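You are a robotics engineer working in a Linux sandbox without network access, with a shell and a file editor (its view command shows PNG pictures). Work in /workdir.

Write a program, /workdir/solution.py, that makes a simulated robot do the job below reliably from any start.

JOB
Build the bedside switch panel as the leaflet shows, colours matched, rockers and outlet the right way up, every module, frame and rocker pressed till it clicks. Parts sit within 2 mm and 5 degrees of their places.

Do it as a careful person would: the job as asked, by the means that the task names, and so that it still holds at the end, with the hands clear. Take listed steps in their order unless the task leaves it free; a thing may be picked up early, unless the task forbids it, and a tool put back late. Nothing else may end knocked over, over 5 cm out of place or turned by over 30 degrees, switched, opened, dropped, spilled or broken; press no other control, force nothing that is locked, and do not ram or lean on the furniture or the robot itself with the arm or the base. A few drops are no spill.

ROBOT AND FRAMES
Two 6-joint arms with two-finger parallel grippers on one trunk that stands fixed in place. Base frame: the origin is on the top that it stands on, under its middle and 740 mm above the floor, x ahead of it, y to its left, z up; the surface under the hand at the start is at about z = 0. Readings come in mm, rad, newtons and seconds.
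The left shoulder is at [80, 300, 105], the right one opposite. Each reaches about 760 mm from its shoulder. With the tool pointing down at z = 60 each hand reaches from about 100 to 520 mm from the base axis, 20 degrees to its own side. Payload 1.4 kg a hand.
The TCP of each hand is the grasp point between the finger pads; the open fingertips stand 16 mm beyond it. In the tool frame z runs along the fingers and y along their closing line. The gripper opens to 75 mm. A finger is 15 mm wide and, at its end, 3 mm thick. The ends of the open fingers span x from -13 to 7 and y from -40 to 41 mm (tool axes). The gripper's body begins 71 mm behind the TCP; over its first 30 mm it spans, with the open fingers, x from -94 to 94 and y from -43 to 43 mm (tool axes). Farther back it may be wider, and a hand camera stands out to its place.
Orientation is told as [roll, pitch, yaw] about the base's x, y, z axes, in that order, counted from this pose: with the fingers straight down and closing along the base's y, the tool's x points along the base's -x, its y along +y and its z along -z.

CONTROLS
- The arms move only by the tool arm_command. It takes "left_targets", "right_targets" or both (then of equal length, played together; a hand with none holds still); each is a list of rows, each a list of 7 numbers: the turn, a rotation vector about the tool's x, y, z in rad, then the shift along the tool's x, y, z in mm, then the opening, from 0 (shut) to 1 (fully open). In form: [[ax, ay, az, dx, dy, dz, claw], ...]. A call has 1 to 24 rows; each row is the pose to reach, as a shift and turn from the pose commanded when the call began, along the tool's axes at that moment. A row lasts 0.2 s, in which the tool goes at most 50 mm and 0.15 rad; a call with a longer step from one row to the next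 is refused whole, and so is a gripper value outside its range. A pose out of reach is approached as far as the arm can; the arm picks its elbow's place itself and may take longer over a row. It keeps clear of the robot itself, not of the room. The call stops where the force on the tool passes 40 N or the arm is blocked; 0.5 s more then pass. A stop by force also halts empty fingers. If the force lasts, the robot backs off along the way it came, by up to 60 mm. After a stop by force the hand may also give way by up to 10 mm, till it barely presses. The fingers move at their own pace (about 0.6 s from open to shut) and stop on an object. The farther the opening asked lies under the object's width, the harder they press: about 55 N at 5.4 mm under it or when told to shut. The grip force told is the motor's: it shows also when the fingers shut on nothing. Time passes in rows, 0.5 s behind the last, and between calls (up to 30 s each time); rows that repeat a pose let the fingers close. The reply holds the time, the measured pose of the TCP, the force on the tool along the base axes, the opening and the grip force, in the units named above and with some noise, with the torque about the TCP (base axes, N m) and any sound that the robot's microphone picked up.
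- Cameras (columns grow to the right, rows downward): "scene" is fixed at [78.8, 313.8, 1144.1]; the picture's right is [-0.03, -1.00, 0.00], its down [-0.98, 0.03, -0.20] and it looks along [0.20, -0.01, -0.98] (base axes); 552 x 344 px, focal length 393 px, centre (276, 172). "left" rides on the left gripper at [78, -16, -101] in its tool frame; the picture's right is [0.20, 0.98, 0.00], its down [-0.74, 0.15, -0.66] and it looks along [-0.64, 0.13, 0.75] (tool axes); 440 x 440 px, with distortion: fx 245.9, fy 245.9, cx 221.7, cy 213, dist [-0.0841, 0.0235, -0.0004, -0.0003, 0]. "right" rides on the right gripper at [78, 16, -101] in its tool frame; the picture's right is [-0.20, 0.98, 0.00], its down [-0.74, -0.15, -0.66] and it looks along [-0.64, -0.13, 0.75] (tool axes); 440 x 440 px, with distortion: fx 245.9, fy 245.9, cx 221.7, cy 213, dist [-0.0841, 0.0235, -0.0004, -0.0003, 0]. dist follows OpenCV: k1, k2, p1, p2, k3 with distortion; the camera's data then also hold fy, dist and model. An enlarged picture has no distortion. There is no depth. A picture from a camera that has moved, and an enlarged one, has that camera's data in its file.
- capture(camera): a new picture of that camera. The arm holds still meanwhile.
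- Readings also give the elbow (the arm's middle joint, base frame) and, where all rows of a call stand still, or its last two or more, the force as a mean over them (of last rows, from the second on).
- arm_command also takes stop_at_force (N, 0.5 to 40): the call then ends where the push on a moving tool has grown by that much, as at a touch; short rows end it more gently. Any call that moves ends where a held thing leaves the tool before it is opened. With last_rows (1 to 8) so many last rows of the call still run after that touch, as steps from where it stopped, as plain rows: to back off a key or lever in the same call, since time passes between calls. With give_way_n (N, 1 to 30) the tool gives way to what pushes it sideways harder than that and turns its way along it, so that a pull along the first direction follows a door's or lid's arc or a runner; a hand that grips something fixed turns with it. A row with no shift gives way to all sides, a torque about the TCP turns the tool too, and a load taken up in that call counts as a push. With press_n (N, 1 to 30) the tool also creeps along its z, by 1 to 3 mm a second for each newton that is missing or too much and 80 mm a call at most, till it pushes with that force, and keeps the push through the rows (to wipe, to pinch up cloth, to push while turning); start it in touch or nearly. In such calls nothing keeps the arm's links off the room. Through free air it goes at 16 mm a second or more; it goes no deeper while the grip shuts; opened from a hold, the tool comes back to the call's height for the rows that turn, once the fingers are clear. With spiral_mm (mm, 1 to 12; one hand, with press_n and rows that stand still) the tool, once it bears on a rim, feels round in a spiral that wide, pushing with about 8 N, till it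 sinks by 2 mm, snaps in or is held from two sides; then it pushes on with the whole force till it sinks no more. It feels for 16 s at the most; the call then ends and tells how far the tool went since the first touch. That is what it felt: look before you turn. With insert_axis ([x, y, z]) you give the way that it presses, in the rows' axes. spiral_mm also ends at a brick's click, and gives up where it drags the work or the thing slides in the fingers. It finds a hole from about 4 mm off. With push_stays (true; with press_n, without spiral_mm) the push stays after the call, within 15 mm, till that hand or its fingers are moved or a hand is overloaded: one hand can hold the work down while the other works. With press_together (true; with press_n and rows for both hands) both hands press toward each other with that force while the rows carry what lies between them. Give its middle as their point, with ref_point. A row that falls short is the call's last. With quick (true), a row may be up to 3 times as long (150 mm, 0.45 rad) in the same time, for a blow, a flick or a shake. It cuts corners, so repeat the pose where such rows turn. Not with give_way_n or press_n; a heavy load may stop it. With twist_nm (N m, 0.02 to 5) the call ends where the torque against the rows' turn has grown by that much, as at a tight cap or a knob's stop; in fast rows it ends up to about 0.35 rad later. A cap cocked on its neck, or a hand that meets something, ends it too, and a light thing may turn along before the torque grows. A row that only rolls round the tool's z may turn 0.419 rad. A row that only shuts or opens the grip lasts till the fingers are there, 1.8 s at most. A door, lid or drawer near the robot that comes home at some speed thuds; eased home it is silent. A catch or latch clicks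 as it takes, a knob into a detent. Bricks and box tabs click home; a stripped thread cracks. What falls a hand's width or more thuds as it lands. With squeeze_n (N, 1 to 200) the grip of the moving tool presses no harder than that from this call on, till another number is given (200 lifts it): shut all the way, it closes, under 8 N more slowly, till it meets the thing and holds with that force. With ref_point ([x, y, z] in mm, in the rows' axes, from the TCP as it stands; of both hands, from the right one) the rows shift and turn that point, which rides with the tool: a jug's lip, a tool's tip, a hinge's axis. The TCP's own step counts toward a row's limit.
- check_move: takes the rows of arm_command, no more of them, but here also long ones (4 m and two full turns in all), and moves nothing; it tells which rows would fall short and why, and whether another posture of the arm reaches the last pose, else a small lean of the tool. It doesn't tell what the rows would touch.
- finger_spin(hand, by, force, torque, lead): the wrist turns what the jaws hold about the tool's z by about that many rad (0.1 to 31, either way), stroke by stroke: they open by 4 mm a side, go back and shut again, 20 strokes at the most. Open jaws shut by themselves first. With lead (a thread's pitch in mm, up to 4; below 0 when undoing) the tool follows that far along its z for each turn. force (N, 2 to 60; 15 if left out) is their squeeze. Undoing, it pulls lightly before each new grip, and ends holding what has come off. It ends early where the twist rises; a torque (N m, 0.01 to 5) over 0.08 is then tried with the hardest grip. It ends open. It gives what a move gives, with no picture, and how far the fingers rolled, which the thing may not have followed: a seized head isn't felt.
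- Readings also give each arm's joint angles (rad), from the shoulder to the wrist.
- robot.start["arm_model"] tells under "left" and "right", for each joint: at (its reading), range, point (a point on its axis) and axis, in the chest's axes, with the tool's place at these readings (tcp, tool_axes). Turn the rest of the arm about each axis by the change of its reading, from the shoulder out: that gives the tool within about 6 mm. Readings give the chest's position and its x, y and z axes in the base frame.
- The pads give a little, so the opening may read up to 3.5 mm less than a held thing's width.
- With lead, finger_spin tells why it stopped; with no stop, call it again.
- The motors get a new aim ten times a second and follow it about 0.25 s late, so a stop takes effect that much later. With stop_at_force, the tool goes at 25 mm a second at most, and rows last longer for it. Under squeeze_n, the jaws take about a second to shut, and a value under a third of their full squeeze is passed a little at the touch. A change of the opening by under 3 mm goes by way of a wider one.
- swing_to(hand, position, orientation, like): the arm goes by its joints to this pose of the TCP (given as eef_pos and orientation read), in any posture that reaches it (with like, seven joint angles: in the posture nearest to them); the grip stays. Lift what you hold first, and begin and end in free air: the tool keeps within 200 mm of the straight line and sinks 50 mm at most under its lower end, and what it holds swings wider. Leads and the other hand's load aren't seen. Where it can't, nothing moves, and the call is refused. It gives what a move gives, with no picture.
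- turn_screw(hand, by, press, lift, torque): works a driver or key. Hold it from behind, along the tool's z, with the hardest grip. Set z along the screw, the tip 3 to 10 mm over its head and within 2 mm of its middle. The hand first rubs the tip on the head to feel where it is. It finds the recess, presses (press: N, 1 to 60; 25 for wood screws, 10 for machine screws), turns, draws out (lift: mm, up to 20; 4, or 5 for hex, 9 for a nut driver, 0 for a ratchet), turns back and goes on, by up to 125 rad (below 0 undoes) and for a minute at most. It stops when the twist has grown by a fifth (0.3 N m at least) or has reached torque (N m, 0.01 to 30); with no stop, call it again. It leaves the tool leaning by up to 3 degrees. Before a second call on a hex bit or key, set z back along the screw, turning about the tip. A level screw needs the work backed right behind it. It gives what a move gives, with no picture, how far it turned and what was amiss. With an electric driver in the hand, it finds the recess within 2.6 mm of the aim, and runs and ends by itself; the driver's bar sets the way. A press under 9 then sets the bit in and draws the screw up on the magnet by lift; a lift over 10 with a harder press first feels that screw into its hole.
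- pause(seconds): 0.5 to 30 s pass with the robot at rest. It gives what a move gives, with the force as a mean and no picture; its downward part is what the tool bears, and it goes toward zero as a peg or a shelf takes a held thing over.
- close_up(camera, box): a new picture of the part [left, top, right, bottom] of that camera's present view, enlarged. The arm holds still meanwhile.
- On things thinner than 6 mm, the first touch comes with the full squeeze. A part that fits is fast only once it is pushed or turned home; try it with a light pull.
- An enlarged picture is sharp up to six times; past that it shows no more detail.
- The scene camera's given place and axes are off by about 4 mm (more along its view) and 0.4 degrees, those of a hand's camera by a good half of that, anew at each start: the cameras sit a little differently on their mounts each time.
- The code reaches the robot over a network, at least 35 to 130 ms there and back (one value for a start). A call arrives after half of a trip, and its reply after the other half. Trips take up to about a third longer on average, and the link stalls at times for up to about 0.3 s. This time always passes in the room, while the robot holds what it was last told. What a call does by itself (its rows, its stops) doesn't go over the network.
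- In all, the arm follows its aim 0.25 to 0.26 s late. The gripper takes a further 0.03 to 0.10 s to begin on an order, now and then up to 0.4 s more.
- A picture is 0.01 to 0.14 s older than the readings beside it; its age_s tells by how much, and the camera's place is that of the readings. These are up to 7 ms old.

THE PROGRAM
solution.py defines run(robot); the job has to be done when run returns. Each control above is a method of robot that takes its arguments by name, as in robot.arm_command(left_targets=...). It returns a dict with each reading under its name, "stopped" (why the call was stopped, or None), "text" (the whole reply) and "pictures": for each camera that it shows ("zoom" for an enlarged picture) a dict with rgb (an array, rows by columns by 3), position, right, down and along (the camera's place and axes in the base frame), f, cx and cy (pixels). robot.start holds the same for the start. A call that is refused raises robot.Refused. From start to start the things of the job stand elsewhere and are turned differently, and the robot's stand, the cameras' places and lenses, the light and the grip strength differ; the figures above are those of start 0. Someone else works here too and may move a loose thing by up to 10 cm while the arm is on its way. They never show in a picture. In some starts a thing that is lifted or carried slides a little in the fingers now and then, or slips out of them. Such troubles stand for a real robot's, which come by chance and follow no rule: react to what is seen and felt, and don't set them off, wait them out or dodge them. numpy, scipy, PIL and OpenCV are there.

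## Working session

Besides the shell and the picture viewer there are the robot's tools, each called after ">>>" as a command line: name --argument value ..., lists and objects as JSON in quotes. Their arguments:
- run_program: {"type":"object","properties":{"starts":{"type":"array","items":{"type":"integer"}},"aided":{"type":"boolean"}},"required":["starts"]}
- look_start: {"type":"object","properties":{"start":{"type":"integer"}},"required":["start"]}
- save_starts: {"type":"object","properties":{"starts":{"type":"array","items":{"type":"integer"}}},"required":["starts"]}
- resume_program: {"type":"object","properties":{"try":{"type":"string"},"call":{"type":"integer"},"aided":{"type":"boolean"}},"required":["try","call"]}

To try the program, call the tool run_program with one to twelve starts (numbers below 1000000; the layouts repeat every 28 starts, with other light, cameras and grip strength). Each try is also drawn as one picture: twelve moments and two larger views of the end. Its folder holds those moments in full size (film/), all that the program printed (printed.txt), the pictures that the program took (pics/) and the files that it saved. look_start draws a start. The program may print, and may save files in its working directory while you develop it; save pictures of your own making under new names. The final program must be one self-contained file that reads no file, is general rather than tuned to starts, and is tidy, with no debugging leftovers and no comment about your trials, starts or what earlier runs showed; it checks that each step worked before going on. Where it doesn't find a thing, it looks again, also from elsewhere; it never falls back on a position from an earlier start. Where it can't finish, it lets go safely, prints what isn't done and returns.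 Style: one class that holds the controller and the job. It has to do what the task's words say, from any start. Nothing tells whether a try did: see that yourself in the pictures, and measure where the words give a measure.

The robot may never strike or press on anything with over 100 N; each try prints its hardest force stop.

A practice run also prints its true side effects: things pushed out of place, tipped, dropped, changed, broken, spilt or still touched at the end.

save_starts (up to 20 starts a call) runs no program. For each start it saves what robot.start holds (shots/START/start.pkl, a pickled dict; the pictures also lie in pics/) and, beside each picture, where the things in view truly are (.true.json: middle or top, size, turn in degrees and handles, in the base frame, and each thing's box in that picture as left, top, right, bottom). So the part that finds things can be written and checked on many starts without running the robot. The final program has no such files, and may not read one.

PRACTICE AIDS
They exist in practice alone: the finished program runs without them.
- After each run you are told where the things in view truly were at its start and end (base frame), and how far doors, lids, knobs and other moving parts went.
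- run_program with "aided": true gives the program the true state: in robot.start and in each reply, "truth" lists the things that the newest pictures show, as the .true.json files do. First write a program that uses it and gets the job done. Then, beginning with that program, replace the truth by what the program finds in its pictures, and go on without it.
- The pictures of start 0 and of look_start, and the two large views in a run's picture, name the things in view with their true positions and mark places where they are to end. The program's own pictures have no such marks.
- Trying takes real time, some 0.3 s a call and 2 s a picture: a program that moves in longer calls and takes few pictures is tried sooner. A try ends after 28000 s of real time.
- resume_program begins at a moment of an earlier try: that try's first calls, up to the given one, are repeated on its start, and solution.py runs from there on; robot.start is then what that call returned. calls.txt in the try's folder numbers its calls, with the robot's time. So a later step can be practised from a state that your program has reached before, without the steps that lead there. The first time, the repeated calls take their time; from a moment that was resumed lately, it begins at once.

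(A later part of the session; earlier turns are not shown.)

```bash
cd /workdir && cat src/p5*
```

```text
    # Looking.

    def lens(self, hand, q):
        """The hand's camera at posture q, without a picture."""
        return Record(**{**vars(self.arms[hand].lens), "T": self.tool(hand, q) @ self.arms[hand].lens.T})

    def look(self, hand, centre=None, radius=None):
        """A picture from the hand's camera; given a centre, a close-up of the ball around it."""
        arm, q = self.arms[hand], self.posture(hand)
        if centre is None:
            picture = self.robot.capture(camera=hand)["pictures"][hand]
        else:
            lens = self.lens(hand, q)
            half = np.clip(lens.f * radius / norm(centre - lens.T[:3, 3]), 40, lens.size.min() / 2 - 1)
            middle = np.clip(project(lens, centre), half, lens.size - half)
            box = [int(edge) for edge in np.r_[middle - half, middle + half]]
            picture = self.robot.close_up(camera=hand, box=box)["pictures"]["zoom"]
        view = make_view(picture, inv(chain(hand, q).tool) @ camera_pose(picture))
        view.T[:3, 3] += 0 if arm.shift is None else arm.shift
        solids = hand_solids(self.width(hand))
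        view.hand, view.mount, view.hand_shape, view.hidden = hand, view.T, shape(solids), hidden_by(view, solids)
        self.align(view)
        return view

    def align(self, view):
        """Sets the newest view where the present estimate puts the hand."""
        view.tool = self.tool(view.hand)
        view.T, view.fingers = view.tool @ view.mount, [(view.hand_shape, view.tool)]

    def measure_mount(self, hand):
        """Finds from a picture of the open fingers how the camera really sits on the hand."""
        view = self.look(hand, apply(self.tool(hand), (-10, 0, -8)), 68)
        seen = fit(view, view.hand_shape, view.tool, spread(view.tool, 2.2, 0.002), rounds=4)
        if seen.score > 0.3:
            self.arms[hand].shift = -(inv(view.tool) @ seen.T)[:3, 3]

    @property
    def box(self):
        return flat(*self.state[BOX])

    def panel(self):
        """The shape of the box with the parts that have clicked home."""
        return joined([(self.bare_box, np.eye(4))] + [(part.shape, part.seat) for part in self.parts if part.seated])

    def uncertainty(self, view, T, is_box=False):
        """How errors of the state would shift a thing at T as the view shows it, and that shift's covariance."""
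        errors = self.state[ERRORS[view.hand]]
        H = np.zeros((6, len(self.state)))
        H[:, ERRORS[view.hand]] = -sensitivity(view.hand, self.posture(view.hand) + errors[:6], T[:3, 3] - errors[8:])
        H[[0, 1, 5], BOX] = np.eye(3) * is_box
        return H, H @ self.doubt @ H.T + spread(T, 1.0, 0.006, view.tool[:3, 3])

    def learn(self, view, seen):
        """Refines the estimate of the box and of the arm's errors from a fit; gives the box as seen."""
        H, covariance = self.uncertainty(view, self.box, is_box=True)
        gain, in_hand = self.doubt @ H.T @ inv(covariance + seen.covariance), inv(view.tool) @ seen.T
        self.state += gain @ gap(self.box, seen.T)
        self.doubt -= gain @ H @ self.doubt
        self.arms[view.hand].calibrated = True
        self.align(view)
        for part in self.parts:
            self.update_pose(part)
        return view.tool @ in_hand

    def sight_box(self, view, others=()):
        """Measures the box where it is expected; None if it doesn't show there."""
        self.doubt[BOX, BOX] += np.diag([1.0, 1.0, 0.004]) ** 2
        covariance = self.uncertainty(view, self.box, is_box=True)[1]
        seen = fit(view, self.panel(), self.box, covariance, [*view.fingers, *others], rounds=4)
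        return self.learn(view, seen) if seen.score > 0.42 and seen.length > 450 else None

    def find_box(self, view):
        """Searches a whole picture for the box."""
        model, guesses = self.panel(), candidates(view, skin(self.bare_box, BOX_SIZE, 3.0, 0.05), 6, np.arange(-np.pi, 0, 0.09), 3, view.T[1, 3], 520)
        fits = [fit(view, model, T, spread(T, (18, 6, 6), (0.03, 0.03, 0.05)), view.fingers, rounds=4, limit=300)
                for _, guess in guesses for T in (guess, guess @ flat(0, 0, np.pi))]
        fits = [seen for seen in fits if seen.score > 0.45 and seen.length > 700]
        if fits:
            best = max(fits, key=lambda seen: seen.score)
            self.state[BOX] = *best.T[:2, 3], yaw_of(best.T)
            self.doubt[BOX, :] = self.doubt[:, BOX] = 0
            self.doubt[BOX, BOX] = np.diag([100, 100, 0.3]) ** 2
            self.box_found = True
            self.learn(view, best)

    def recognise(self, view, part, guess, shift, turn):
        """Measures a part that stands near the guess; None if that part isn't there."""
        others = view.fingers + [(other.shape, other.pose) for other in self.loose() if other is not part
                                 and norm(other.pose[:2, 3] - guess[:2, 3]) < 90]
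        covariance = self.uncertainty(view, guess)[1] + spread(guess, (shift, shift, 0.3), (0.003, 0.003, turn))
        seen = fit(view, part.shape, guess, covariance, others, limit=300)
        turned = [seen.T @ flat(0, 0, k * QUARTER) for k in range(4 // len(part.turns))]
        best = max(turned, key=lambda T: likeness(view, part, T))
        if best is not turned[0]:
            seen = fit(view, part.shape, best, spread(best, 1.5, 0.02), others, limit=300)
        alike = likeness(view, part, seen.T)
        if seen.score < 0.4 or alike < 0.5:
            return None
        return Record(part=part, merit=seen.score + alike, hand=view.hand, q=self.posture(view.hand),
                      eye=view.mount[:3, 3], T=inv(view.tool) @ seen.T, seen=seen.T)

    def note(self, sighting):
        sighting.part.sighting = sighting
        self.update_pose(sighting.part)

    def update_pose(self, part):
        """Puts a part on the table along the line on which it was last seen."""
        if part.sighting:
            tool = self.tool(part.sighting.hand, part.sighting.q)
            eye, T = apply(tool, part.sighting.eye), tool @ part.sighting.T
            ray = apply(T, part.face * UP) - eye
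            part.pose = flat(*(eye + ray * (part.face - eye[2]) / ray[2])[:2], yaw_of(T))

    def loose(self):
        return [part for part in self.parts if part.pose is not None]

    def blocks(self, but=None):
        """The poses and sizes of what stands on the table."""
        box = [(self.box, (*BOX_SIZE[:2], 20)), (self.box, (347, 89, 70))] if self.box_found else []
        return box + [(part.pose, part.size) for part in self.loose() if part is not but]

    def occupied(self, T):
        return any(block_distance(np.array([[*T[:2, 3], 5, 8]]), *block) < 0 for block in self.blocks())

    def scan(self, view):
        """Searches a whole picture for the parts that are missing, and checks each find in a close-up."""
        missing = [part for part in self.parts
                   if part.pose is None and not part.placed and part is not self.arms[view.hand].load]
        frames = [part for part in missing if part.kind == "frame"]
        close_ups, sightings = [], []
        for part in [part for part in missing if part.kind != "frame"] + frames[:1]:
            yaws = np.arange(0, 2 * np.pi / len(part.turns), np.pi / 12)
            for score, guess in candidates(view, part.skin, 3, yaws, 6, self.box[1, 3], 440):
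                corners = apply(guess, np.c_[rect(0, 0, *np.add(part.size[:2], 10)), np.full(4, part.face)])
                if score < 0.42 or self.occupied(guess) or not in_sight(view, corners).all():
                    continue
                if not any(in_sight(close_up, corners).all() for close_up in close_ups):
                    close_ups.append(self.look(view.hand, guess[:3, 3], 170))
                sharpest = next((close_up for close_up in close_ups if in_sight(close_up, corners).all()), view)
                sightings.append(self.recognise(sharpest, part, guess, 4, 0.15))
        for sighting in sorted(filter(None, sightings), key=lambda sighting: -sighting.merit):
            if sighting.part.kind == "frame":
                sighting.part = next((frame for frame in frames if frame.pose is None), frames[0])
            if sighting.part.pose is None and not self.occupied(sighting.seen):
                self.note(sighting)

    def vantage(self, hands, cells, weights):
        """The high posture from which one of these hands sees the most of the weighted cells."""
        options = []
        for hand in hands:
            balls, obstacles = self.outline(hand, OPEN), self.obstacles(hand, parked=True)
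            for q in [VANTAGE * [1, 1, 1, 1, side, side] + [turn, 0, 0, 0, 0, 0]
                      for side in (1, -1) for turn in np.arange(-1.2, 1.3, 0.2)]:
                if self.room(hand, q, balls, obstacles).least > 10:
                    lens = self.lens(hand, q)
                    pixels = project(lens, cells)
                    shown = within(lens, pixels, 25) & (pixels[:, 1] < 170 + 0.5 * np.abs(pixels[:, 0] - 220))
                    shown &= norm(cells[:, :2] - lens.T[:2, 3], axis=1) < 360
                    gain = (weights * shown).sum() * (1.0 if hand == self.active else 0.6)
                    options.append((gain, hand, q, shown))
        return max(options, key=lambda option: option[0])[1:]

    def survey(self, done, hands=HANDS, near=None):
        """Looks over the table from one high posture after another, until done() holds."""
        cells = np.stack(np.meshgrid(np.arange(80, 600, 25), np.arange(-500, 900, 25), 20), axis=-1).reshape(-1, 3)
        unseen = np.ones(len(cells))
        for _ in range(10):
            if done():
                break
            if near is not None:
                weights = np.exp(-norm(cells[:, :2] - near[:2], axis=1) / 70)
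            elif self.box_found:
                weights = np.abs(cells[:, 1] - self.box[1, 3]) < 400
            else:
                weights = (np.abs(cells[:, 0] - 270) < 100) & (np.abs(cells[:, 1] - 200) < 400)
            hand, q, shown = self.vantage(hands, cells, weights * unseen)
            unseen[shown] *= 0.15
            arm = self.arms[hand]
            self.make_room(hand)
            self.travel(hand, q, None if arm.load else OPEN if arm.shift is None else 0)
            if arm.shift is None and not arm.load:
                self.measure_mount(hand)
                self.grip(hand, 0)
            view = self.look(hand)
            view.tones = tones(view)
            if not self.box_found or self.sight_box(view) is None:
                self.find_box(view)
            if self.box_found:
                self.scan(view)
            if self.box_found and not self.begun:
                self.set_limits()

    def set_limits(self):
        """The hands keep to the area that the kit takes up, as nothing else is known to be free."""
        y = [part.pose[1, 3] for part in self.loose()] + [self.box[1, 3] - 250, self.box[1, 3] + 250]
        x = [part.pose[0, 3] for part in self.loose() if part.kind == "frame"] + [self.box[0, 3] + 150]
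        self.limits = Record(left=max(y) + 55, right=min(y) - 55, far=max(x) + 48)
```

```bash
cd /workdir && cat src/p6*; cat tail.py
```

```text
    # Choosing grasps and places.

    def effort(self, hand, T, rise, balls, obstacles, blocks=(), force=0.0):
        """How awkward it is to work at T and up to a rise above it; infinite where it can't be done."""
        low = self.aim(hand, T)
        high = None if low is None else self.aim(hand, lifted(T, rise))
        if high is None:
            return np.inf
        tight = min(slack(low), slack(high), slack(low + force * yielding(hand, low, T[:3, 3])) + 0.05)
        room = self.room(hand, low, balls, obstacles, blocks)
        if tight < 0.045 or room.things < 1.5 or room.bulk < 6 or room.side < -20:
            return np.inf
        lean = np.arccos(min(-T[2, 2], 1))
        return 3 * lean + 8 * max(0, 0.15 - tight) + 0.2 * max(0, 12 - room.things) + 0.3 * max(0, -room.side, -room.far)

    def seating(self, hand, part, grasp, held, obstacles):
        """The least effort to seat a part that is held so, and the pose in the box that it takes then."""
        options = [(np.inf, None)]
        for turn in part.turns:
            square = part.size[0] == 45
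            if (square or (turn + grasp.turn) % 2 == 0) and abs(grasp.tilt) < 0.6:
                goal = part.seat @ flat(0, 0, turn * QUARTER)
                effort = self.effort(hand, self.box @ goal @ inv(held), part.entry + 10,
                                     hand_balls(hand, grasp.width), obstacles, force=22)
                options.append((effort + 3 * abs(grasp.tilt), goal))
        return min(options, key=lambda option: option[0])

    def ways(self, part):
        """Each hand and grasp for a part, with the effort that is left once it is held so."""
        ways = []
        for hand in HANDS:
            obstacles = self.obstacles(hand, parked=True)
            ways += [Record(hand=hand, grasp=grasp, obstacles=obstacles, balls=hand_balls(hand, grasp.width + 20),
                            toll=1.5 * grasp.failures + 0.7 * (hand != self.active),
                            rest=self.seating(hand, part, grasp, inv(grasp.T), obstacles)[0]) for grasp in part.grasps]
        by_regrasp = min(way.rest + way.toll for way in ways) + REGRASP
        if by_regrasp == np.inf:
            raise RuntimeError(f"no hand reaches the place of the {part.name}")
        for way in ways:
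            way.rest = min(way.rest, by_regrasp) + way.toll
        return sorted(ways, key=lambda way: way.rest), by_regrasp

    def best_way(self, ways, T, blocks, best=(np.inf, None), skews=SKEWS):
        """The way to pick up a part at T that leaves the least effort in all. A grasp may be a little skew,
        by a yaw and on a narrow part by a roll: the closing fingers then turn the part into line."""
        blocks = [(P, size) for P, size in blocks if norm(P[:2, 3] - T[:2, 3]) < 190 + size[0] / 2]
        for yaw, roll in skews:
            for way in ways:
                least = way.rest + 10 * abs(yaw) + 30 * abs(roll)
                if least < best[0] and (not roll or way.grasp.width == 22):
                    skew = flat(0, 0, yaw) @ nudge(way.grasp.T, np.array([0, 0, 0, 0, roll, 0])) @ inv(way.grasp.T)
                    effort = least + self.effort(way.hand, T @ skew @ way.grasp.T, HOVER, way.balls, way.obstacles, blocks)
                    if effort < best[0]:
                        best = effort, Record(**vars(way), skew=skew, opening=way.grasp.width + 20 + 25 * abs(yaw))
        return best

    def free_spot(self, hand, part, ways):
        """A pose on the table at which to put the held part down for a better grasp."""
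        arm, blocks, obstacles = self.arms[hand], self.blocks(but=part), self.obstacles(hand, parked=True)
        balls, seat = hand_balls(hand, arm.grasp.width + 16), (self.box @ part.seat)[:2, 3]
        radius = np.hypot(*part.size[:2]) / 2 + 22
        spots = [(x, y) for x in np.arange(135, self.limits.far - radius, 35)
                 for y in np.arange(self.limits.right + 55, self.limits.left - 55, 35)
                 if min(block_distance(np.array([(x, y, 5, radius)]), T, size) for T, size in blocks) > 0]
        spots.sort(key=lambda spot: abs(norm(spot - ROOT[hand][:2]) - 330) + abs(norm(spot - ROOT[ways[0].hand][:2]) - 330)
                   + 0.3 * norm(spot - seat))
        best = (np.inf, None)
        for count, (x, y) in enumerate(spots):
            if best[0] < ways[0].rest + 0.15 * count + 0.3:
                break
            for yaw in np.arange(0, 2 * np.pi, np.pi / 8):
                T = flat(x, y, yaw)
                effort = self.effort(hand, T @ inv(arm.held), HOVER, balls, obstacles, blocks)
                if effort < best[0] - ways[0].rest:
                    margin = 0.5 * abs(self.aim(hand, T @ inv(arm.held))[5]) / 2
                    onward, way = self.best_way(ways, T, blocks, (best[0] - effort - margin, None), SKEWS[:1])
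                    best = (effort + margin + onward, T) if way else best
        if best[1] is None:
            raise RuntimeError(f"there is no free spot for the {part.name}")
        return best[1]

    # The steps of the job.

    def take(self, part):
        """Picks a part up from the table, unless it turns out to stand otherwise than was thought."""
        way = self.best_way(self.ways(part)[0], part.pose, self.blocks(but=part))[1]
        if way is None:
            raise RuntimeError(f"there is no grasp for the {part.name}")
        hand, grasp, arm, expected = way.hand, way.grasp, self.arms[way.hand], part.pose
        if not arm.calibrated:
            return self.survey(lambda: arm.calibrated, [hand], self.box[:3, 3])
        self.make_room(hand)
        grasp.failures += 1
        self.travel(hand, self.reach(hand, lifted(expected @ way.skew @ grasp.T, HOVER)), way.opening)
        view = self.look(hand, apply(expected, part.face * UP), part.size[1] / 2 + 40)
        sighting = self.recognise(view, part, expected, 4, 0.08)
        if sighting is None:
            grasp.failures -= 1
            return self.lose(part, expected[:3, 3])
        self.note(sighting)
        seen = sighting.seen @ way.skew
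        change = gap(expected, part.pose)
        if norm(change[:2]) > 15 or abs(change[5]) > 0.25:
            grasp.failures -= 1
            return None
        T = seen @ grasp.T
        self.settle(hand, lifted(T, 14), tolerance=1.5)
        self.stroke(hand, T, np.linspace(12, 0, 7), 0.8, T[:3, 3])
        if gap(T, self.tool(hand))[2] > 4:
            raise RuntimeError(f"the fingers met something at the {part.name}")
        self.grip(hand, 0)
        if abs(self.width(hand) - grasp.width + 1.4) > 3:
            self.grip(hand, grasp.width + 20)
            raise RuntimeError(f"the fingers missed the {part.name}")
        arm.load, arm.grasp, arm.held = part, grasp, inv(self.tool(hand)) @ seen
        grasp.failures -= 1
        part.last_seen, part.pose, part.sighting = part.pose[:3, 3], None, None

    def lose(self, part, near):
        part.last_seen, part.pose, part.sighting = near, None, None

    def sight_load(self, hand, others):
        """Measures how the held part sits in the fingers; gives the close-up."""
        arm = self.arms[hand]
        view = self.look(hand, (self.tool(hand) @ arm.held)[:3, 3], 60 + 0.4 * arm.load.size[1])
        T = view.tool @ arm.held
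        for doubt in (1, 3):
            covariance = spread(pose(view.tool[:3, :3], T[:3, 3]), (2 * doubt, 1, 2 * doubt), (0.02, 0.05 * doubt, 0.02), view.tool[:3, 3])
            seen = fit(view, arm.load.shape, T, covariance, view.fingers + others, limit=300)
            if seen.score > 0.42:
                arm.held = inv(view.tool) @ seen.T
                return view
        raise RuntimeError(f"the {arm.load.name} doesn't show in the hand")

    def put_down(self, hand, spot):
        """Sets the held part on the table."""
        arm = self.arms[hand]
        part = arm.load
        self.travel(hand, self.reach(hand, lifted(spot @ inv(arm.held), HOVER)))
        self.sight_load(hand, [])
        T = spot @ inv(arm.held)
        self.stroke(hand, T, np.linspace(HOVER - 3, -2, 10), np.linspace(0, 3, 10), spot[:3, 3])
        T = self.tool(hand)
        if (T @ arm.held)[2, 3] > 7:
            raise RuntimeError(f"the spot for the {part.name} is not free")
        self.stroke(hand, T, [0], 0.5, spot[:3, 3])
        self.let_go(hand, 16)
        part.pose = flat(*(T @ arm.held)[:2, 3], yaw_of(T @ arm.held))

    def let_go(self, hand, wider):
        self.arms[hand].load = None
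        self.grip(hand, self.arms[hand].grasp.width + wider)

    def line_up(self, hand, goal, box):
        """Brings the held part just over its place, by close-ups of both; gives the box as seen from there."""
        arm = self.arms[hand]
        for attempt in range(5):
            self.settle(hand, lifted(box @ goal @ inv(arm.held), arm.load.entry + 5))
            view = self.sight_load(hand, [(self.panel(), box)])
            held = view.tool @ arm.held
            seen = fit(view, self.panel(), box, spread(box, 2, 0.01, held[:3, 3]), view.fingers + [(arm.load.shape, held)])
            if seen.score < 0.42:
                raise RuntimeError("the box is not where it was")
            box, miss = seen.T, gap(seen.T @ goal, held)
            if norm(miss[:2]) < 0.5 + 0.1 * attempt and norm(miss[3:]) < 0.03:
                break
        return box

    def insert(self, hand, goal):
        """Lowers the held part into its place, presses it in as far as the grip allows, and lets go."""
        arm = self.arms[hand]
        part = arm.load
        self.travel(hand, self.reach(hand, lifted(self.box @ goal @ inv(arm.held), part.entry + 16), lean=True))
        view = self.sight_load(hand, [(self.panel(), self.box)])
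        box = self.sight_box(view, [(part.shape, view.tool @ arm.held)])
        if box is None:
            self.box_found = False
            return
        for _ in range(3):
            box = self.line_up(hand, goal, box)
            T, centre = box @ goal @ inv(arm.held), (box @ goal)[:3, 3]
            lowest = max(part.rim - 6, part.rest - 1)
            heights = np.r_[np.arange(part.entry + 4, lowest, -1.1), lowest, lowest]
            self.stroke(hand, T, heights, np.r_[np.full(len(heights) - 2, 0.5), 1.5, 3], centre)
            if part.kind == "rocker" or gap(T, self.tool(hand))[2] < part.rim - 2.5:
                break
            self.stroke(hand, T, [part.rim, part.entry + 5], 0, centre)
        else:
            raise RuntimeError(f"the {part.name} doesn't go in")
        self.clicked = False
        if part.kind == "module":
            self.stroke(hand, T, np.r_[np.linspace(lowest, part.rest, 5), np.linspace(part.rest, 0, 8)],
                        np.r_[np.full(5, 3), np.linspace(4, 24, 8)], centre)
        depth = gap(T, self.tool(hand))[2]
        self.stroke(hand, T, [max(depth, 0)] * 3, [8, 3, 1] if part.kind == "module" else 1, centre)
        self.let_go(hand, 7)
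        part.placed, part.seated, part.box = True, self.clicked and depth < 3, (hand, box)
        self.stroke(hand, T, [6, 12, 18], 0, centre)

    def press(self, part):
        """Presses on a part that lies in its place till it clicks."""
        hand, box = part.box
        seat, now, obstacles = box @ part.seat, self.tool(hand), self.obstacles(hand)
        turns = range(4) if part.size[0] > 40 else (0, 2)
        poses = [seat @ finger_pose(turn, tilt, part.face) for turn in turns for tilt in TILTS]
        T = min(poses, key=lambda T: 3 * norm(gap(now, T)[3:]) + self.effort(hand, T, 16, hand_balls(hand, part.span), obstacles, force=25))
        if norm(gap(now, T)[3:]) > 0.45:
            self.travel(hand, self.reach(hand, lifted(T, 16)), part.span)
        self.move(hand, [self.reach(hand, lifted(T, 16))], part.span)
        for force in (22, 30):
            self.settle(hand, lifted(T, 14), tolerance=2)
            self.stroke(hand, T, np.r_[np.linspace(12, 3, 5), np.linspace(3, 0, 6)], np.r_[np.zeros(5), np.linspace(3, force, 6)], seat[:3, 3])
            depth = gap(T, self.tool(hand))[2]
            self.stroke(hand, T, [0, 0, 0, 8, 16], [force / 2, force / 5, 0, 0, 0], seat[:3, 3])
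            if self.clicked:
                part.seated = True
                return
        raise RuntimeError(f"the {part.name} doesn't click")

    def advance(self, part):
        """Takes the next step toward seating a part."""
        hand, arm = self.active, self.arms[self.active]
        if arm.load and self.width(hand) < arm.grasp.width - 6:
            arm.load = None
            self.lose(part, self.tool(hand)[:3, 3])
        if not self.box_found:
            self.survey(lambda: self.box_found, [hand] if arm.load else HANDS, self.box[:3, 3])
        elif part.placed:
            self.press(part)
        elif arm.load:
            ways, by_regrasp = self.ways(part)
            effort, goal = self.seating(hand, part, arm.grasp, arm.held, self.obstacles(hand))
            if effort < by_regrasp + 1:
                self.insert(hand, goal)
            else:
                self.put_down(hand, self.free_spot(hand, part, ways))
        elif part.pose is None:
            self.survey(lambda: part.pose is not None, near=part.last_seen)
        else:
            self.take(part)

    def build(self):
        self.survey(lambda: self.box_found and len(self.loose()) == len(self.parts))
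        self.begun = True
        for part in self.parts:
            if part.kind == "frame":
                self.choose_frame(part)
            for _ in range(16):
                try:
                    self.advance(part)
                except (RuntimeError, self.robot.Refused) as trouble:
                    print(f"{part.name}: {trouble}")
                if part.seated:
                    break
            else:
                return

    def choose_frame(self, part):
        """Frames are alike: this gang gets the loose one that lies farthest toward its end of the box."""
        frames = [other for other in self.loose() if other.kind == "frame"]
        if frames:
            other = min(frames, key=lambda frame: (inv(self.box) @ frame.pose)[0, 3])
            (part.pose, part.sighting), (other.pose, other.sighting) = (other.pose, other.sighting), (part.pose, part.sighting)

    def finish(self):
        """Lets go of what is held, withdraws, and tells what is left undone."""
        self.travel(self.active, PARKED)
        undone = [part.name for part in self.parts if not part.seated]
        print("Not done: " + ", ".join(undone) if undone else "The panel is built.")


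def run(robot):
    builder = PanelBuilder(robot)
    try:
        builder.build()
    except (RuntimeError, robot.Refused) as trouble:
        print(trouble)
    builder.finish()


# ---- development logging (not part of the final program)
import pickle, time, traceback, os, sys
np.set_printoptions(precision=2, suppress=True, linewidth=200)
NAMES={'red switch module':'red module','green switch module':'green module','blue switch module':'blue module','yellow switch module':'yellow module','grey switch module':'grey module','outlet module':'outlet','do-not-disturb rocker':'red rocker','make-up-room rocker':'green rocker','bed lamp rocker':'blue rocker','desk lamp rocker':'yellow rocker','master rocker':'grey rocker','switch box':'box'}
class Dev: f=None; b=None; truth={}; frames=[]; views=[]; calls=0; t=0; fits=[]; depth=0; t0=time.time()
def log(*a):
    Dev.f.write('%4d %5.0f '%(Dev.calls,Dev.t)+'  '*Dev.depth+' '.join(str(x) for x in a)+'\n'); Dev.f.flush()
def note_truth(r):
    if r.get('truth'):
        fr=[t for t in r['truth'] if t['name']=='cover frame']
        Dev.frames=fr or Dev.frames
        for t in r['truth']:
            if t['name'] in NAMES: Dev.truth[NAMES[t['name']]]=t
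def vs_truth(name,T):
    if T is None: return 'None'
    t=Dev.truth.get(name)
    if name.startswith('frame') and Dev.frames: t=min(Dev.frames,key=lambda t:norm(np.array(t['centre'][:2])-T[:2,3]))
    s='(%.0f %.0f %.0f %.0fdeg)'%(*T[:3,3],np.degrees(yaw_of(T)))
    if t:
        m=90 if name.startswith('frame') else 180 if 'module' in name else 360
        s+=' err %.1f %.1f %.1fdeg foot %.0f tilt %s'%(*(T[:2,3]-t['centre'][:2]),(np.degrees(yaw_of(T))-t['yaw']+m/2)%m-m/2,t['foot_top_z'][0],t['tilt'])
    return s
class Spy:
    def __init__(s,r): s.r=r; s.start=r.start; s.Refused=r.Refused; note_truth(r.start)
    def __getattr__(s,n):
        def call(**k):
            Dev.calls+=1
            try: r=getattr(s.r,n)(**k)
            except s.Refused as e: log('REFUSED',n,e); raise
            Dev.t=r.get('t',Dev.t); note_truth(r)
            odd={a:b for a,b in r.items() if not a.startswith(('left_','right_','chest')) and 'joints allow' not in a and 'of its own' not in a and a not in ('t','text','pictures','truth','taken') and b is not None}
            if odd: log('!',n,str(odd)[:400])
            return r
        return call
_fit,_likeness=fit,likeness
def fit(view,model,guess,cov,others=(),**k):
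    r=_fit(view,model,guess,cov,others,**k); g=gap(guess,r.T)
    log('fit v%d n%d score %.2f len %.0f step'%(getattr(view,'no',-1),len(model.points),r.score,r.length),g[:3].round(1),np.degrees(g[3:]).round(1))
    if hasattr(view,'no'): Dev.views[view.no]['fits'].append(dict(T=r.T,guess=guess,cov=cov,n=len(model.points),score=r.score,pixels=getattr(r,'pixels',[]),found=getattr(r,'found',[]),covariance=r.covariance,tool=view.tool,eye=view.T.copy()))
    return r
def likeness(view,part,T):
    r=_likeness(view,part,T); log('likeness',part.name,'%.2f'%r); return r
def brief(x):
    if isinstance(x,np.ndarray): return '(%.0f %.0f %.0f)'%tuple(x[:3,3]) if x.shape==(4,4) else str(x.round(2))
    if isinstance(x,Record): return getattr(x,'name','v%s'%getattr(x,'no',''))
    return str(x) if isinstance(x,(str,int,float,bool,type(None))) else '.'
def wrap(name,after=None,enter=True):
    f=getattr(PanelBuilder,name,None)
    if f is None: return
    def g(self,*a,**k):
        if enter: log(name,*map(brief,a)); Dev.depth+=1
        try: r=f(self,*a,**k)
        except Exception as e:
            if enter: log('raised',repr(e)[:200])
            raise
        finally:
            if enter: Dev.depth-=1
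        if after: after(self,r,*a,**k)
        return r
    setattr(PanelBuilder,name,g)
def a_look(b,v,hand,*a,**k):
    v.no=len(Dev.views); arm=b.arms[hand]
    Dev.views.append(dict(no=v.no,call=Dev.calls,hand=hand,q=b.posture(hand),w=b.width(hand),rgb=v.rgb.astype(np.uint8),f=v.f,centre=v.centre,k=v.k,T=v.T.copy(),mount=v.mount.copy(),tool=v.tool,fits=[],truth=dict(Dev.truth),frames=list(Dev.frames),state=b.state.copy(),doubt=b.doubt.copy(),load=arm.load and arm.load.name,held=arm.held,seated=[p.name for p in b.parts if p.seated]))
    log('look v%d'%v.no,hand,'f %.0f'%v.f)
def a_settle(b,r,hand,T,*a,**k):
    g=gap(T,b.tool(hand)); log('settled miss',g[:3].round(1),np.degrees(g[3:]).round(1))
def a_stroke(b,r,hand,T,h,f,p,*a,**k):
    g=gap(T,b.tool(hand)); log('stroke to h %.1f F %.1f: at'%(np.ravel(h)[-1],np.ravel(f)[-1]),g[:3].round(1),np.degrees(g[3:]).round(1),'force',b.reply[hand+'_contact_force'],'w',b.width(hand))
def a_load(b,r,hand,*a,**k):
    arm=b.arms[hand]; g=gap(inv(arm.grasp.T),arm.held); log('held off',g[:3].round(1),np.degrees(g[3:]).round(1))
wrap('look',a_look,False); wrap('settle',a_settle,False); wrap('stroke',a_stroke,False); wrap('sight_load',a_load,False)
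wrap('learn',lambda b,r,*a:log('box',vs_truth('box',b.box),'errs',np.degrees(b.state[ERRORS[b.active]][:8]).round(1),b.state[ERRORS[b.active]][8:].round()),False)
wrap('recognise',lambda b,r,v,p,*a,**k:log('recognise',p.name,r and '%.2f'%r.merit,vs_truth(p.name,r and r.seen)),False)
wrap('note',lambda b,r,s:log('note',s.part.name,'%.2f'%s.merit,vs_truth(s.part.name,s.part.pose)),False)
wrap('measure_mount',lambda b,r,h:log('mount',b.arms[h].shift),False)
wrap('grip',lambda b,r,h,o:log('grip',o,'->',b.width(h)),False)
wrap('travel',lambda b,r,h,q,*a,**k:log('travelled',h,q.round(2),b.tool(h)[:3,3].round()),False)
wrap('best_way',lambda b,r,ways,T,bl,*a:a or r[1] and log('way',r[1].hand,'turn',r[1].grasp.turn,'tilt',r[1].grasp.tilt,'effort %.1f'%r[0]),False)
for n in ('survey','take','put_down','insert','press','line_up','finish','lose','resync','inspect','rescue','drag','pull_out'): wrap(n)
_run=run
def run(robot):
    Dev.f=open('dev.txt','w')
    try: _run(Spy(robot))
    except Exception: log(traceback.format_exc()); print(traceback.format_exc()[-600:])
    finally:
        log('real time %.0f'%(time.time()-Dev.t0)); pickle.dump(Dev.views,open('views.pkl','wb'))
```

```bash
cd /workdir && cat dev.py lg.sh sv.py crop.py t4.py; ls runs; nproc; free -g
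```

```text
"""offline helpers"""
import pickle,json,glob,os,time,sys
from core import *
np.set_printoptions(precision=2,suppress=True,linewidth=170)
NAMES={'red switch module':'red module','green switch module':'green module','blue switch module':'blue module','yellow switch module':'yellow module','grey switch module':'grey module','outlet module':'outlet','do-not-disturb rocker':'red rocker','make-up-room rocker':'green rocker','bed lamp rocker':'blue rocker','desk lamp rocker':'yellow rocker','master rocker':'grey rocker','switch box':'box'}
def layout(s):
    seen=[]
    for f in glob.glob(f'shots/{s%28}/pics/*.true.json'): seen+=json.load(open(f))['things']
    if os.path.exists('extra.json'): seen+=json.load(open('extra.json')).get(str(s%28),[])
    out={}; fr=set()
    for t in seen:
        T=flat(*t['centre'][:2],np.radians(t['yaw']))
        if t['name']=='cover frame': fr.add((t['centre'][1],t['centre'][0],t['yaw']))
        elif t['name'] in NAMES: out[NAMES[t['name']]]=T
    for k,(y,x,a) in enumerate(sorted(fr,reverse=True)): out[f'frame {k+1}']=flat(x,y,np.radians(a))
    return out
def overlay(view,fits,s=1.5,text=''):
    im=cv2.resize(view.rgb[...,::-1].astype(np.uint8),None,fx=s,fy=s,interpolation=cv2.INTER_CUBIC)
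    for r in fits:
        for p,f in zip(getattr(r,'pixels',[]),getattr(r,'found',[])):
            cv2.circle(im,tuple(int(x) for x in (p+.5)*s*4),3,(0,255,0) if f>.3 else (0,0,255),-1,cv2.LINE_AA,2)
    for i,l in enumerate(text.split('\n')): cv2.putText(im,l,(3,14+14*i),0,.45,(0,255,255),1)
    return im
def load_views(run):
    d=sorted(glob.glob(f'runs/{run}*'))[-1]; return pickle.load(open(d+'/views.pkl','rb'))
def as_view(d):
    rgb=d['rgb'].astype(np.float32)
    v=Record(T=d['T'],f=d['f'],centre=d['centre'],k=d['k'],rgb=rgb,image=cv2.GaussianBlur(rgb,(0,0),0.7),size=np.array(rgb.shape[1::-1]),hand=d['hand'],mount=d['mount'],tool=d['tool'])
    v.hand_shape=shape(hand_solids(d['w'])); v.fingers=[(v.hand_shape,v.tool)]; v.hidden=hidden_by(Record(**{**vars(v),'T':v.mount}),hand_solids(d['w']))
    return v
#!/bin/bash
# lg.sh run [from] [count] [exclude regex]
d=$(ls -d runs/$1* | tail -1); grep -Ev "${4:-likeness}" $d/dev.txt | tail -n +${2:-1} | head -${3:-100} | cut -c1-${W:-170}
"""sv.py run cols scale view numbers... -> v/o.png (overlay of logged fits; suffix r = raw)"""
from dev import *
V=load_views(sys.argv[1]); cols=int(sys.argv[2]); s=float(sys.argv[3]); ims=[]
for a in sys.argv[4:]:
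    d=V[int(a.rstrip('r'))]; v=Record(rgb=d['rgb']); k=s*440/max(d['rgb'].shape[:2])
    im=overlay(v,[] if a.endswith('r') else [Record(**f) for f in d['fits']],k,'v%d '%d['no']+' '.join('%.2f'%f['score'] for f in d['fits']))
    c=np.zeros((int(440*s),int(440*s),3),np.uint8); im=im[:len(c),:len(c)]; c[:im.shape[0],:im.shape[1]]=im; ims.append(c)
while len(ims)%cols: ims.append(ims[0]*0)
cv2.imwrite('v/o.png',np.vstack([np.hstack(ims[i:i+cols]) for i in range(0,len(ims),cols)]))
"""crop.py run:view ... enlarged crop round the first fit, raw over overlay"""
from dev import *
top=[];bot=[]
for a in sys.argv[1:]:
    run,i=a.split(':'); d=load_views(run)[int(i)]; f=d['fits'][0]; P=np.array(f['pixels']); c=(P.min(0)+P.max(0))/2; h=(P.max(0)-P.min(0)).max()/2+10; k=440/(2*h)
    M=np.array([[k,0,220-k*c[0]],[0,k,220-k*c[1]]]); im=cv2.warpAffine(d['rgb'][...,::-1],M,(440,440),flags=cv2.INTER_CUBIC); im=np.clip(im*(220/np.percentile(im,99)),0,255).astype(np.uint8); top.append(im.copy())
    for p,g in zip(P,f['found']): cv2.circle(im,tuple(int(x) for x in (M@np.r_[p,1])*4),4,(0,255,0) if g>.3 else (0,0,255),-1,cv2.LINE_AA,2)
    bot.append(im)
cv2.imwrite('v/o.png',np.vstack([np.hstack(top),np.hstack(bot)]))
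"""planner study on true layouts"""
from dev import *
def true_clear(b,h,q,balls,y0):
    w,l=arm_balls(b.true_arm(h,q),balls); x,y,z,r=np.r_[w,l[-1:]].T
    wall=(y0+460-y-r).min()
    dy=np.maximum(np.maximum(y0-205-y,y-y0-235),0); dx=(535+.44*z-x)*.915
    leaf=(np.where(z>295+r,999,np.where(dy>0,np.hypot(dy,np.maximum(dx,0)),dx))-r).min()
    bot=block_distance(np.c_[x,y,z,r],flat(345,y0-495),(200,50,130))
    return np.array([wall,leaf,bot])
for s in [int(a) for a in sys.argv[1:]] or range(28):
    t=time.time(); L=layout(s); b=PanelBuilder(Record(start=pickle.load(open(f'shots/{s}/start.pkl','rb'))))
    b.state[BOX]=*L['box'][:2,3],yaw_of(L['box']); b.box_found=True; y0=min((0,50,100,300,400),key=lambda y:abs(y-L['box'][1,3]))
    rng=np.random.default_rng(s+int(os.environ.get('SEED',0))); b.state[:22]+=.8*rng.multivariate_normal(np.zeros(22),b.doubt[:22,:22])
    for p in b.parts: p.pose=L.get(p.name)
    b.set_limits(); out=[]; worst=np.full(3,999.); Q={h:PARKED for h in HANDS}
    b.posture=lambda h:Q[h]; b.reply=dict(b.reply)
    def go(h,T,balls):
        global worst
        Q[HANDS[h=='left']]=PARKED; b.active=h; q=b.reach(h,T,True); path=[Q[h]]+b.route(h,Q[h],q,balls); Q[h]=q
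        for u,v in zip(path,path[1:]):
            for m in np.linspace(u,v,5): worst=np.minimum(worst,true_clear(b,h,m,balls,y0))
    def at(h,T,balls):
        global worst
        worst=np.minimum(worst,true_clear(b,h,b.aim(h,T),balls,y0))
    for p in b.parts:
        if p.pose is None: continue
        txt=p.name[:2]+p.kind[0]+':'
        try:
          for k in range(4):
            ways,re=b.ways(p); c,w=b.best_way(ways,p.pose,b.blocks(p))
            if w is None: txt+='NOGRASP'; break
            h=w.hand; a=b.arms[h]; G=p.pose@w.skew@w.grasp.T; go(h,lifted(G,HOVER),w.balls); at(h,G,w.balls); a.load,a.grasp,a.held=p,w.grasp,inv(w.grasp.T); p.pose=None
            txt+=h[0].upper()+('%d'%round(w.grasp.tilt*10) if w.grasp.tilt else '')+('s%d'%round(norm(gap(np.eye(4),w.skew)[3:])*10) if w.skew[0,0]<.999 else '')
            e,goal=b.seating(h,p,a.grasp,a.held,b.obstacles(h,True)); balls=b.outline(h,a.grasp.width)
            if e<re+1:
                go(h,lifted(b.box@goal@inv(a.held),p.entry+16),balls); a.load=None; txt+='(%.0f)'%c if c>6 else ''; break
            T=b.free_spot(h,p,ways); go(h,lifted(T@inv(a.held),HOVER),balls); at(h,T@inv(a.held),balls); p.pose=T; a.load=None; txt+='>'
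        except RuntimeError as e: txt+=' ERR '+str(e); b.arms['left'].load=b.arms['right'].load=None
        out.append(txt)
    print(s,y0,' '.join(o for o in out if not o.endswith(':L') and not o.endswith(':R')),'| clear',worst.round(),'%.0fs'%(time.time()-t),flush=True)
004_start27
005_start27
006_start27
007_start27
008_start27
009_start27
010_start27
011_start27
012_start27
013_start27
014_start4
015_start27
016_start28
016_start29
016_start31
016_start34
017_start28
018_start28
019_start28
020_start28
020_start30
020_start55
021_start27
2
               total        used        free      shared  buff/cache   available
Mem:               3           0           3           0           0           3
Swap:              0           0           0
```

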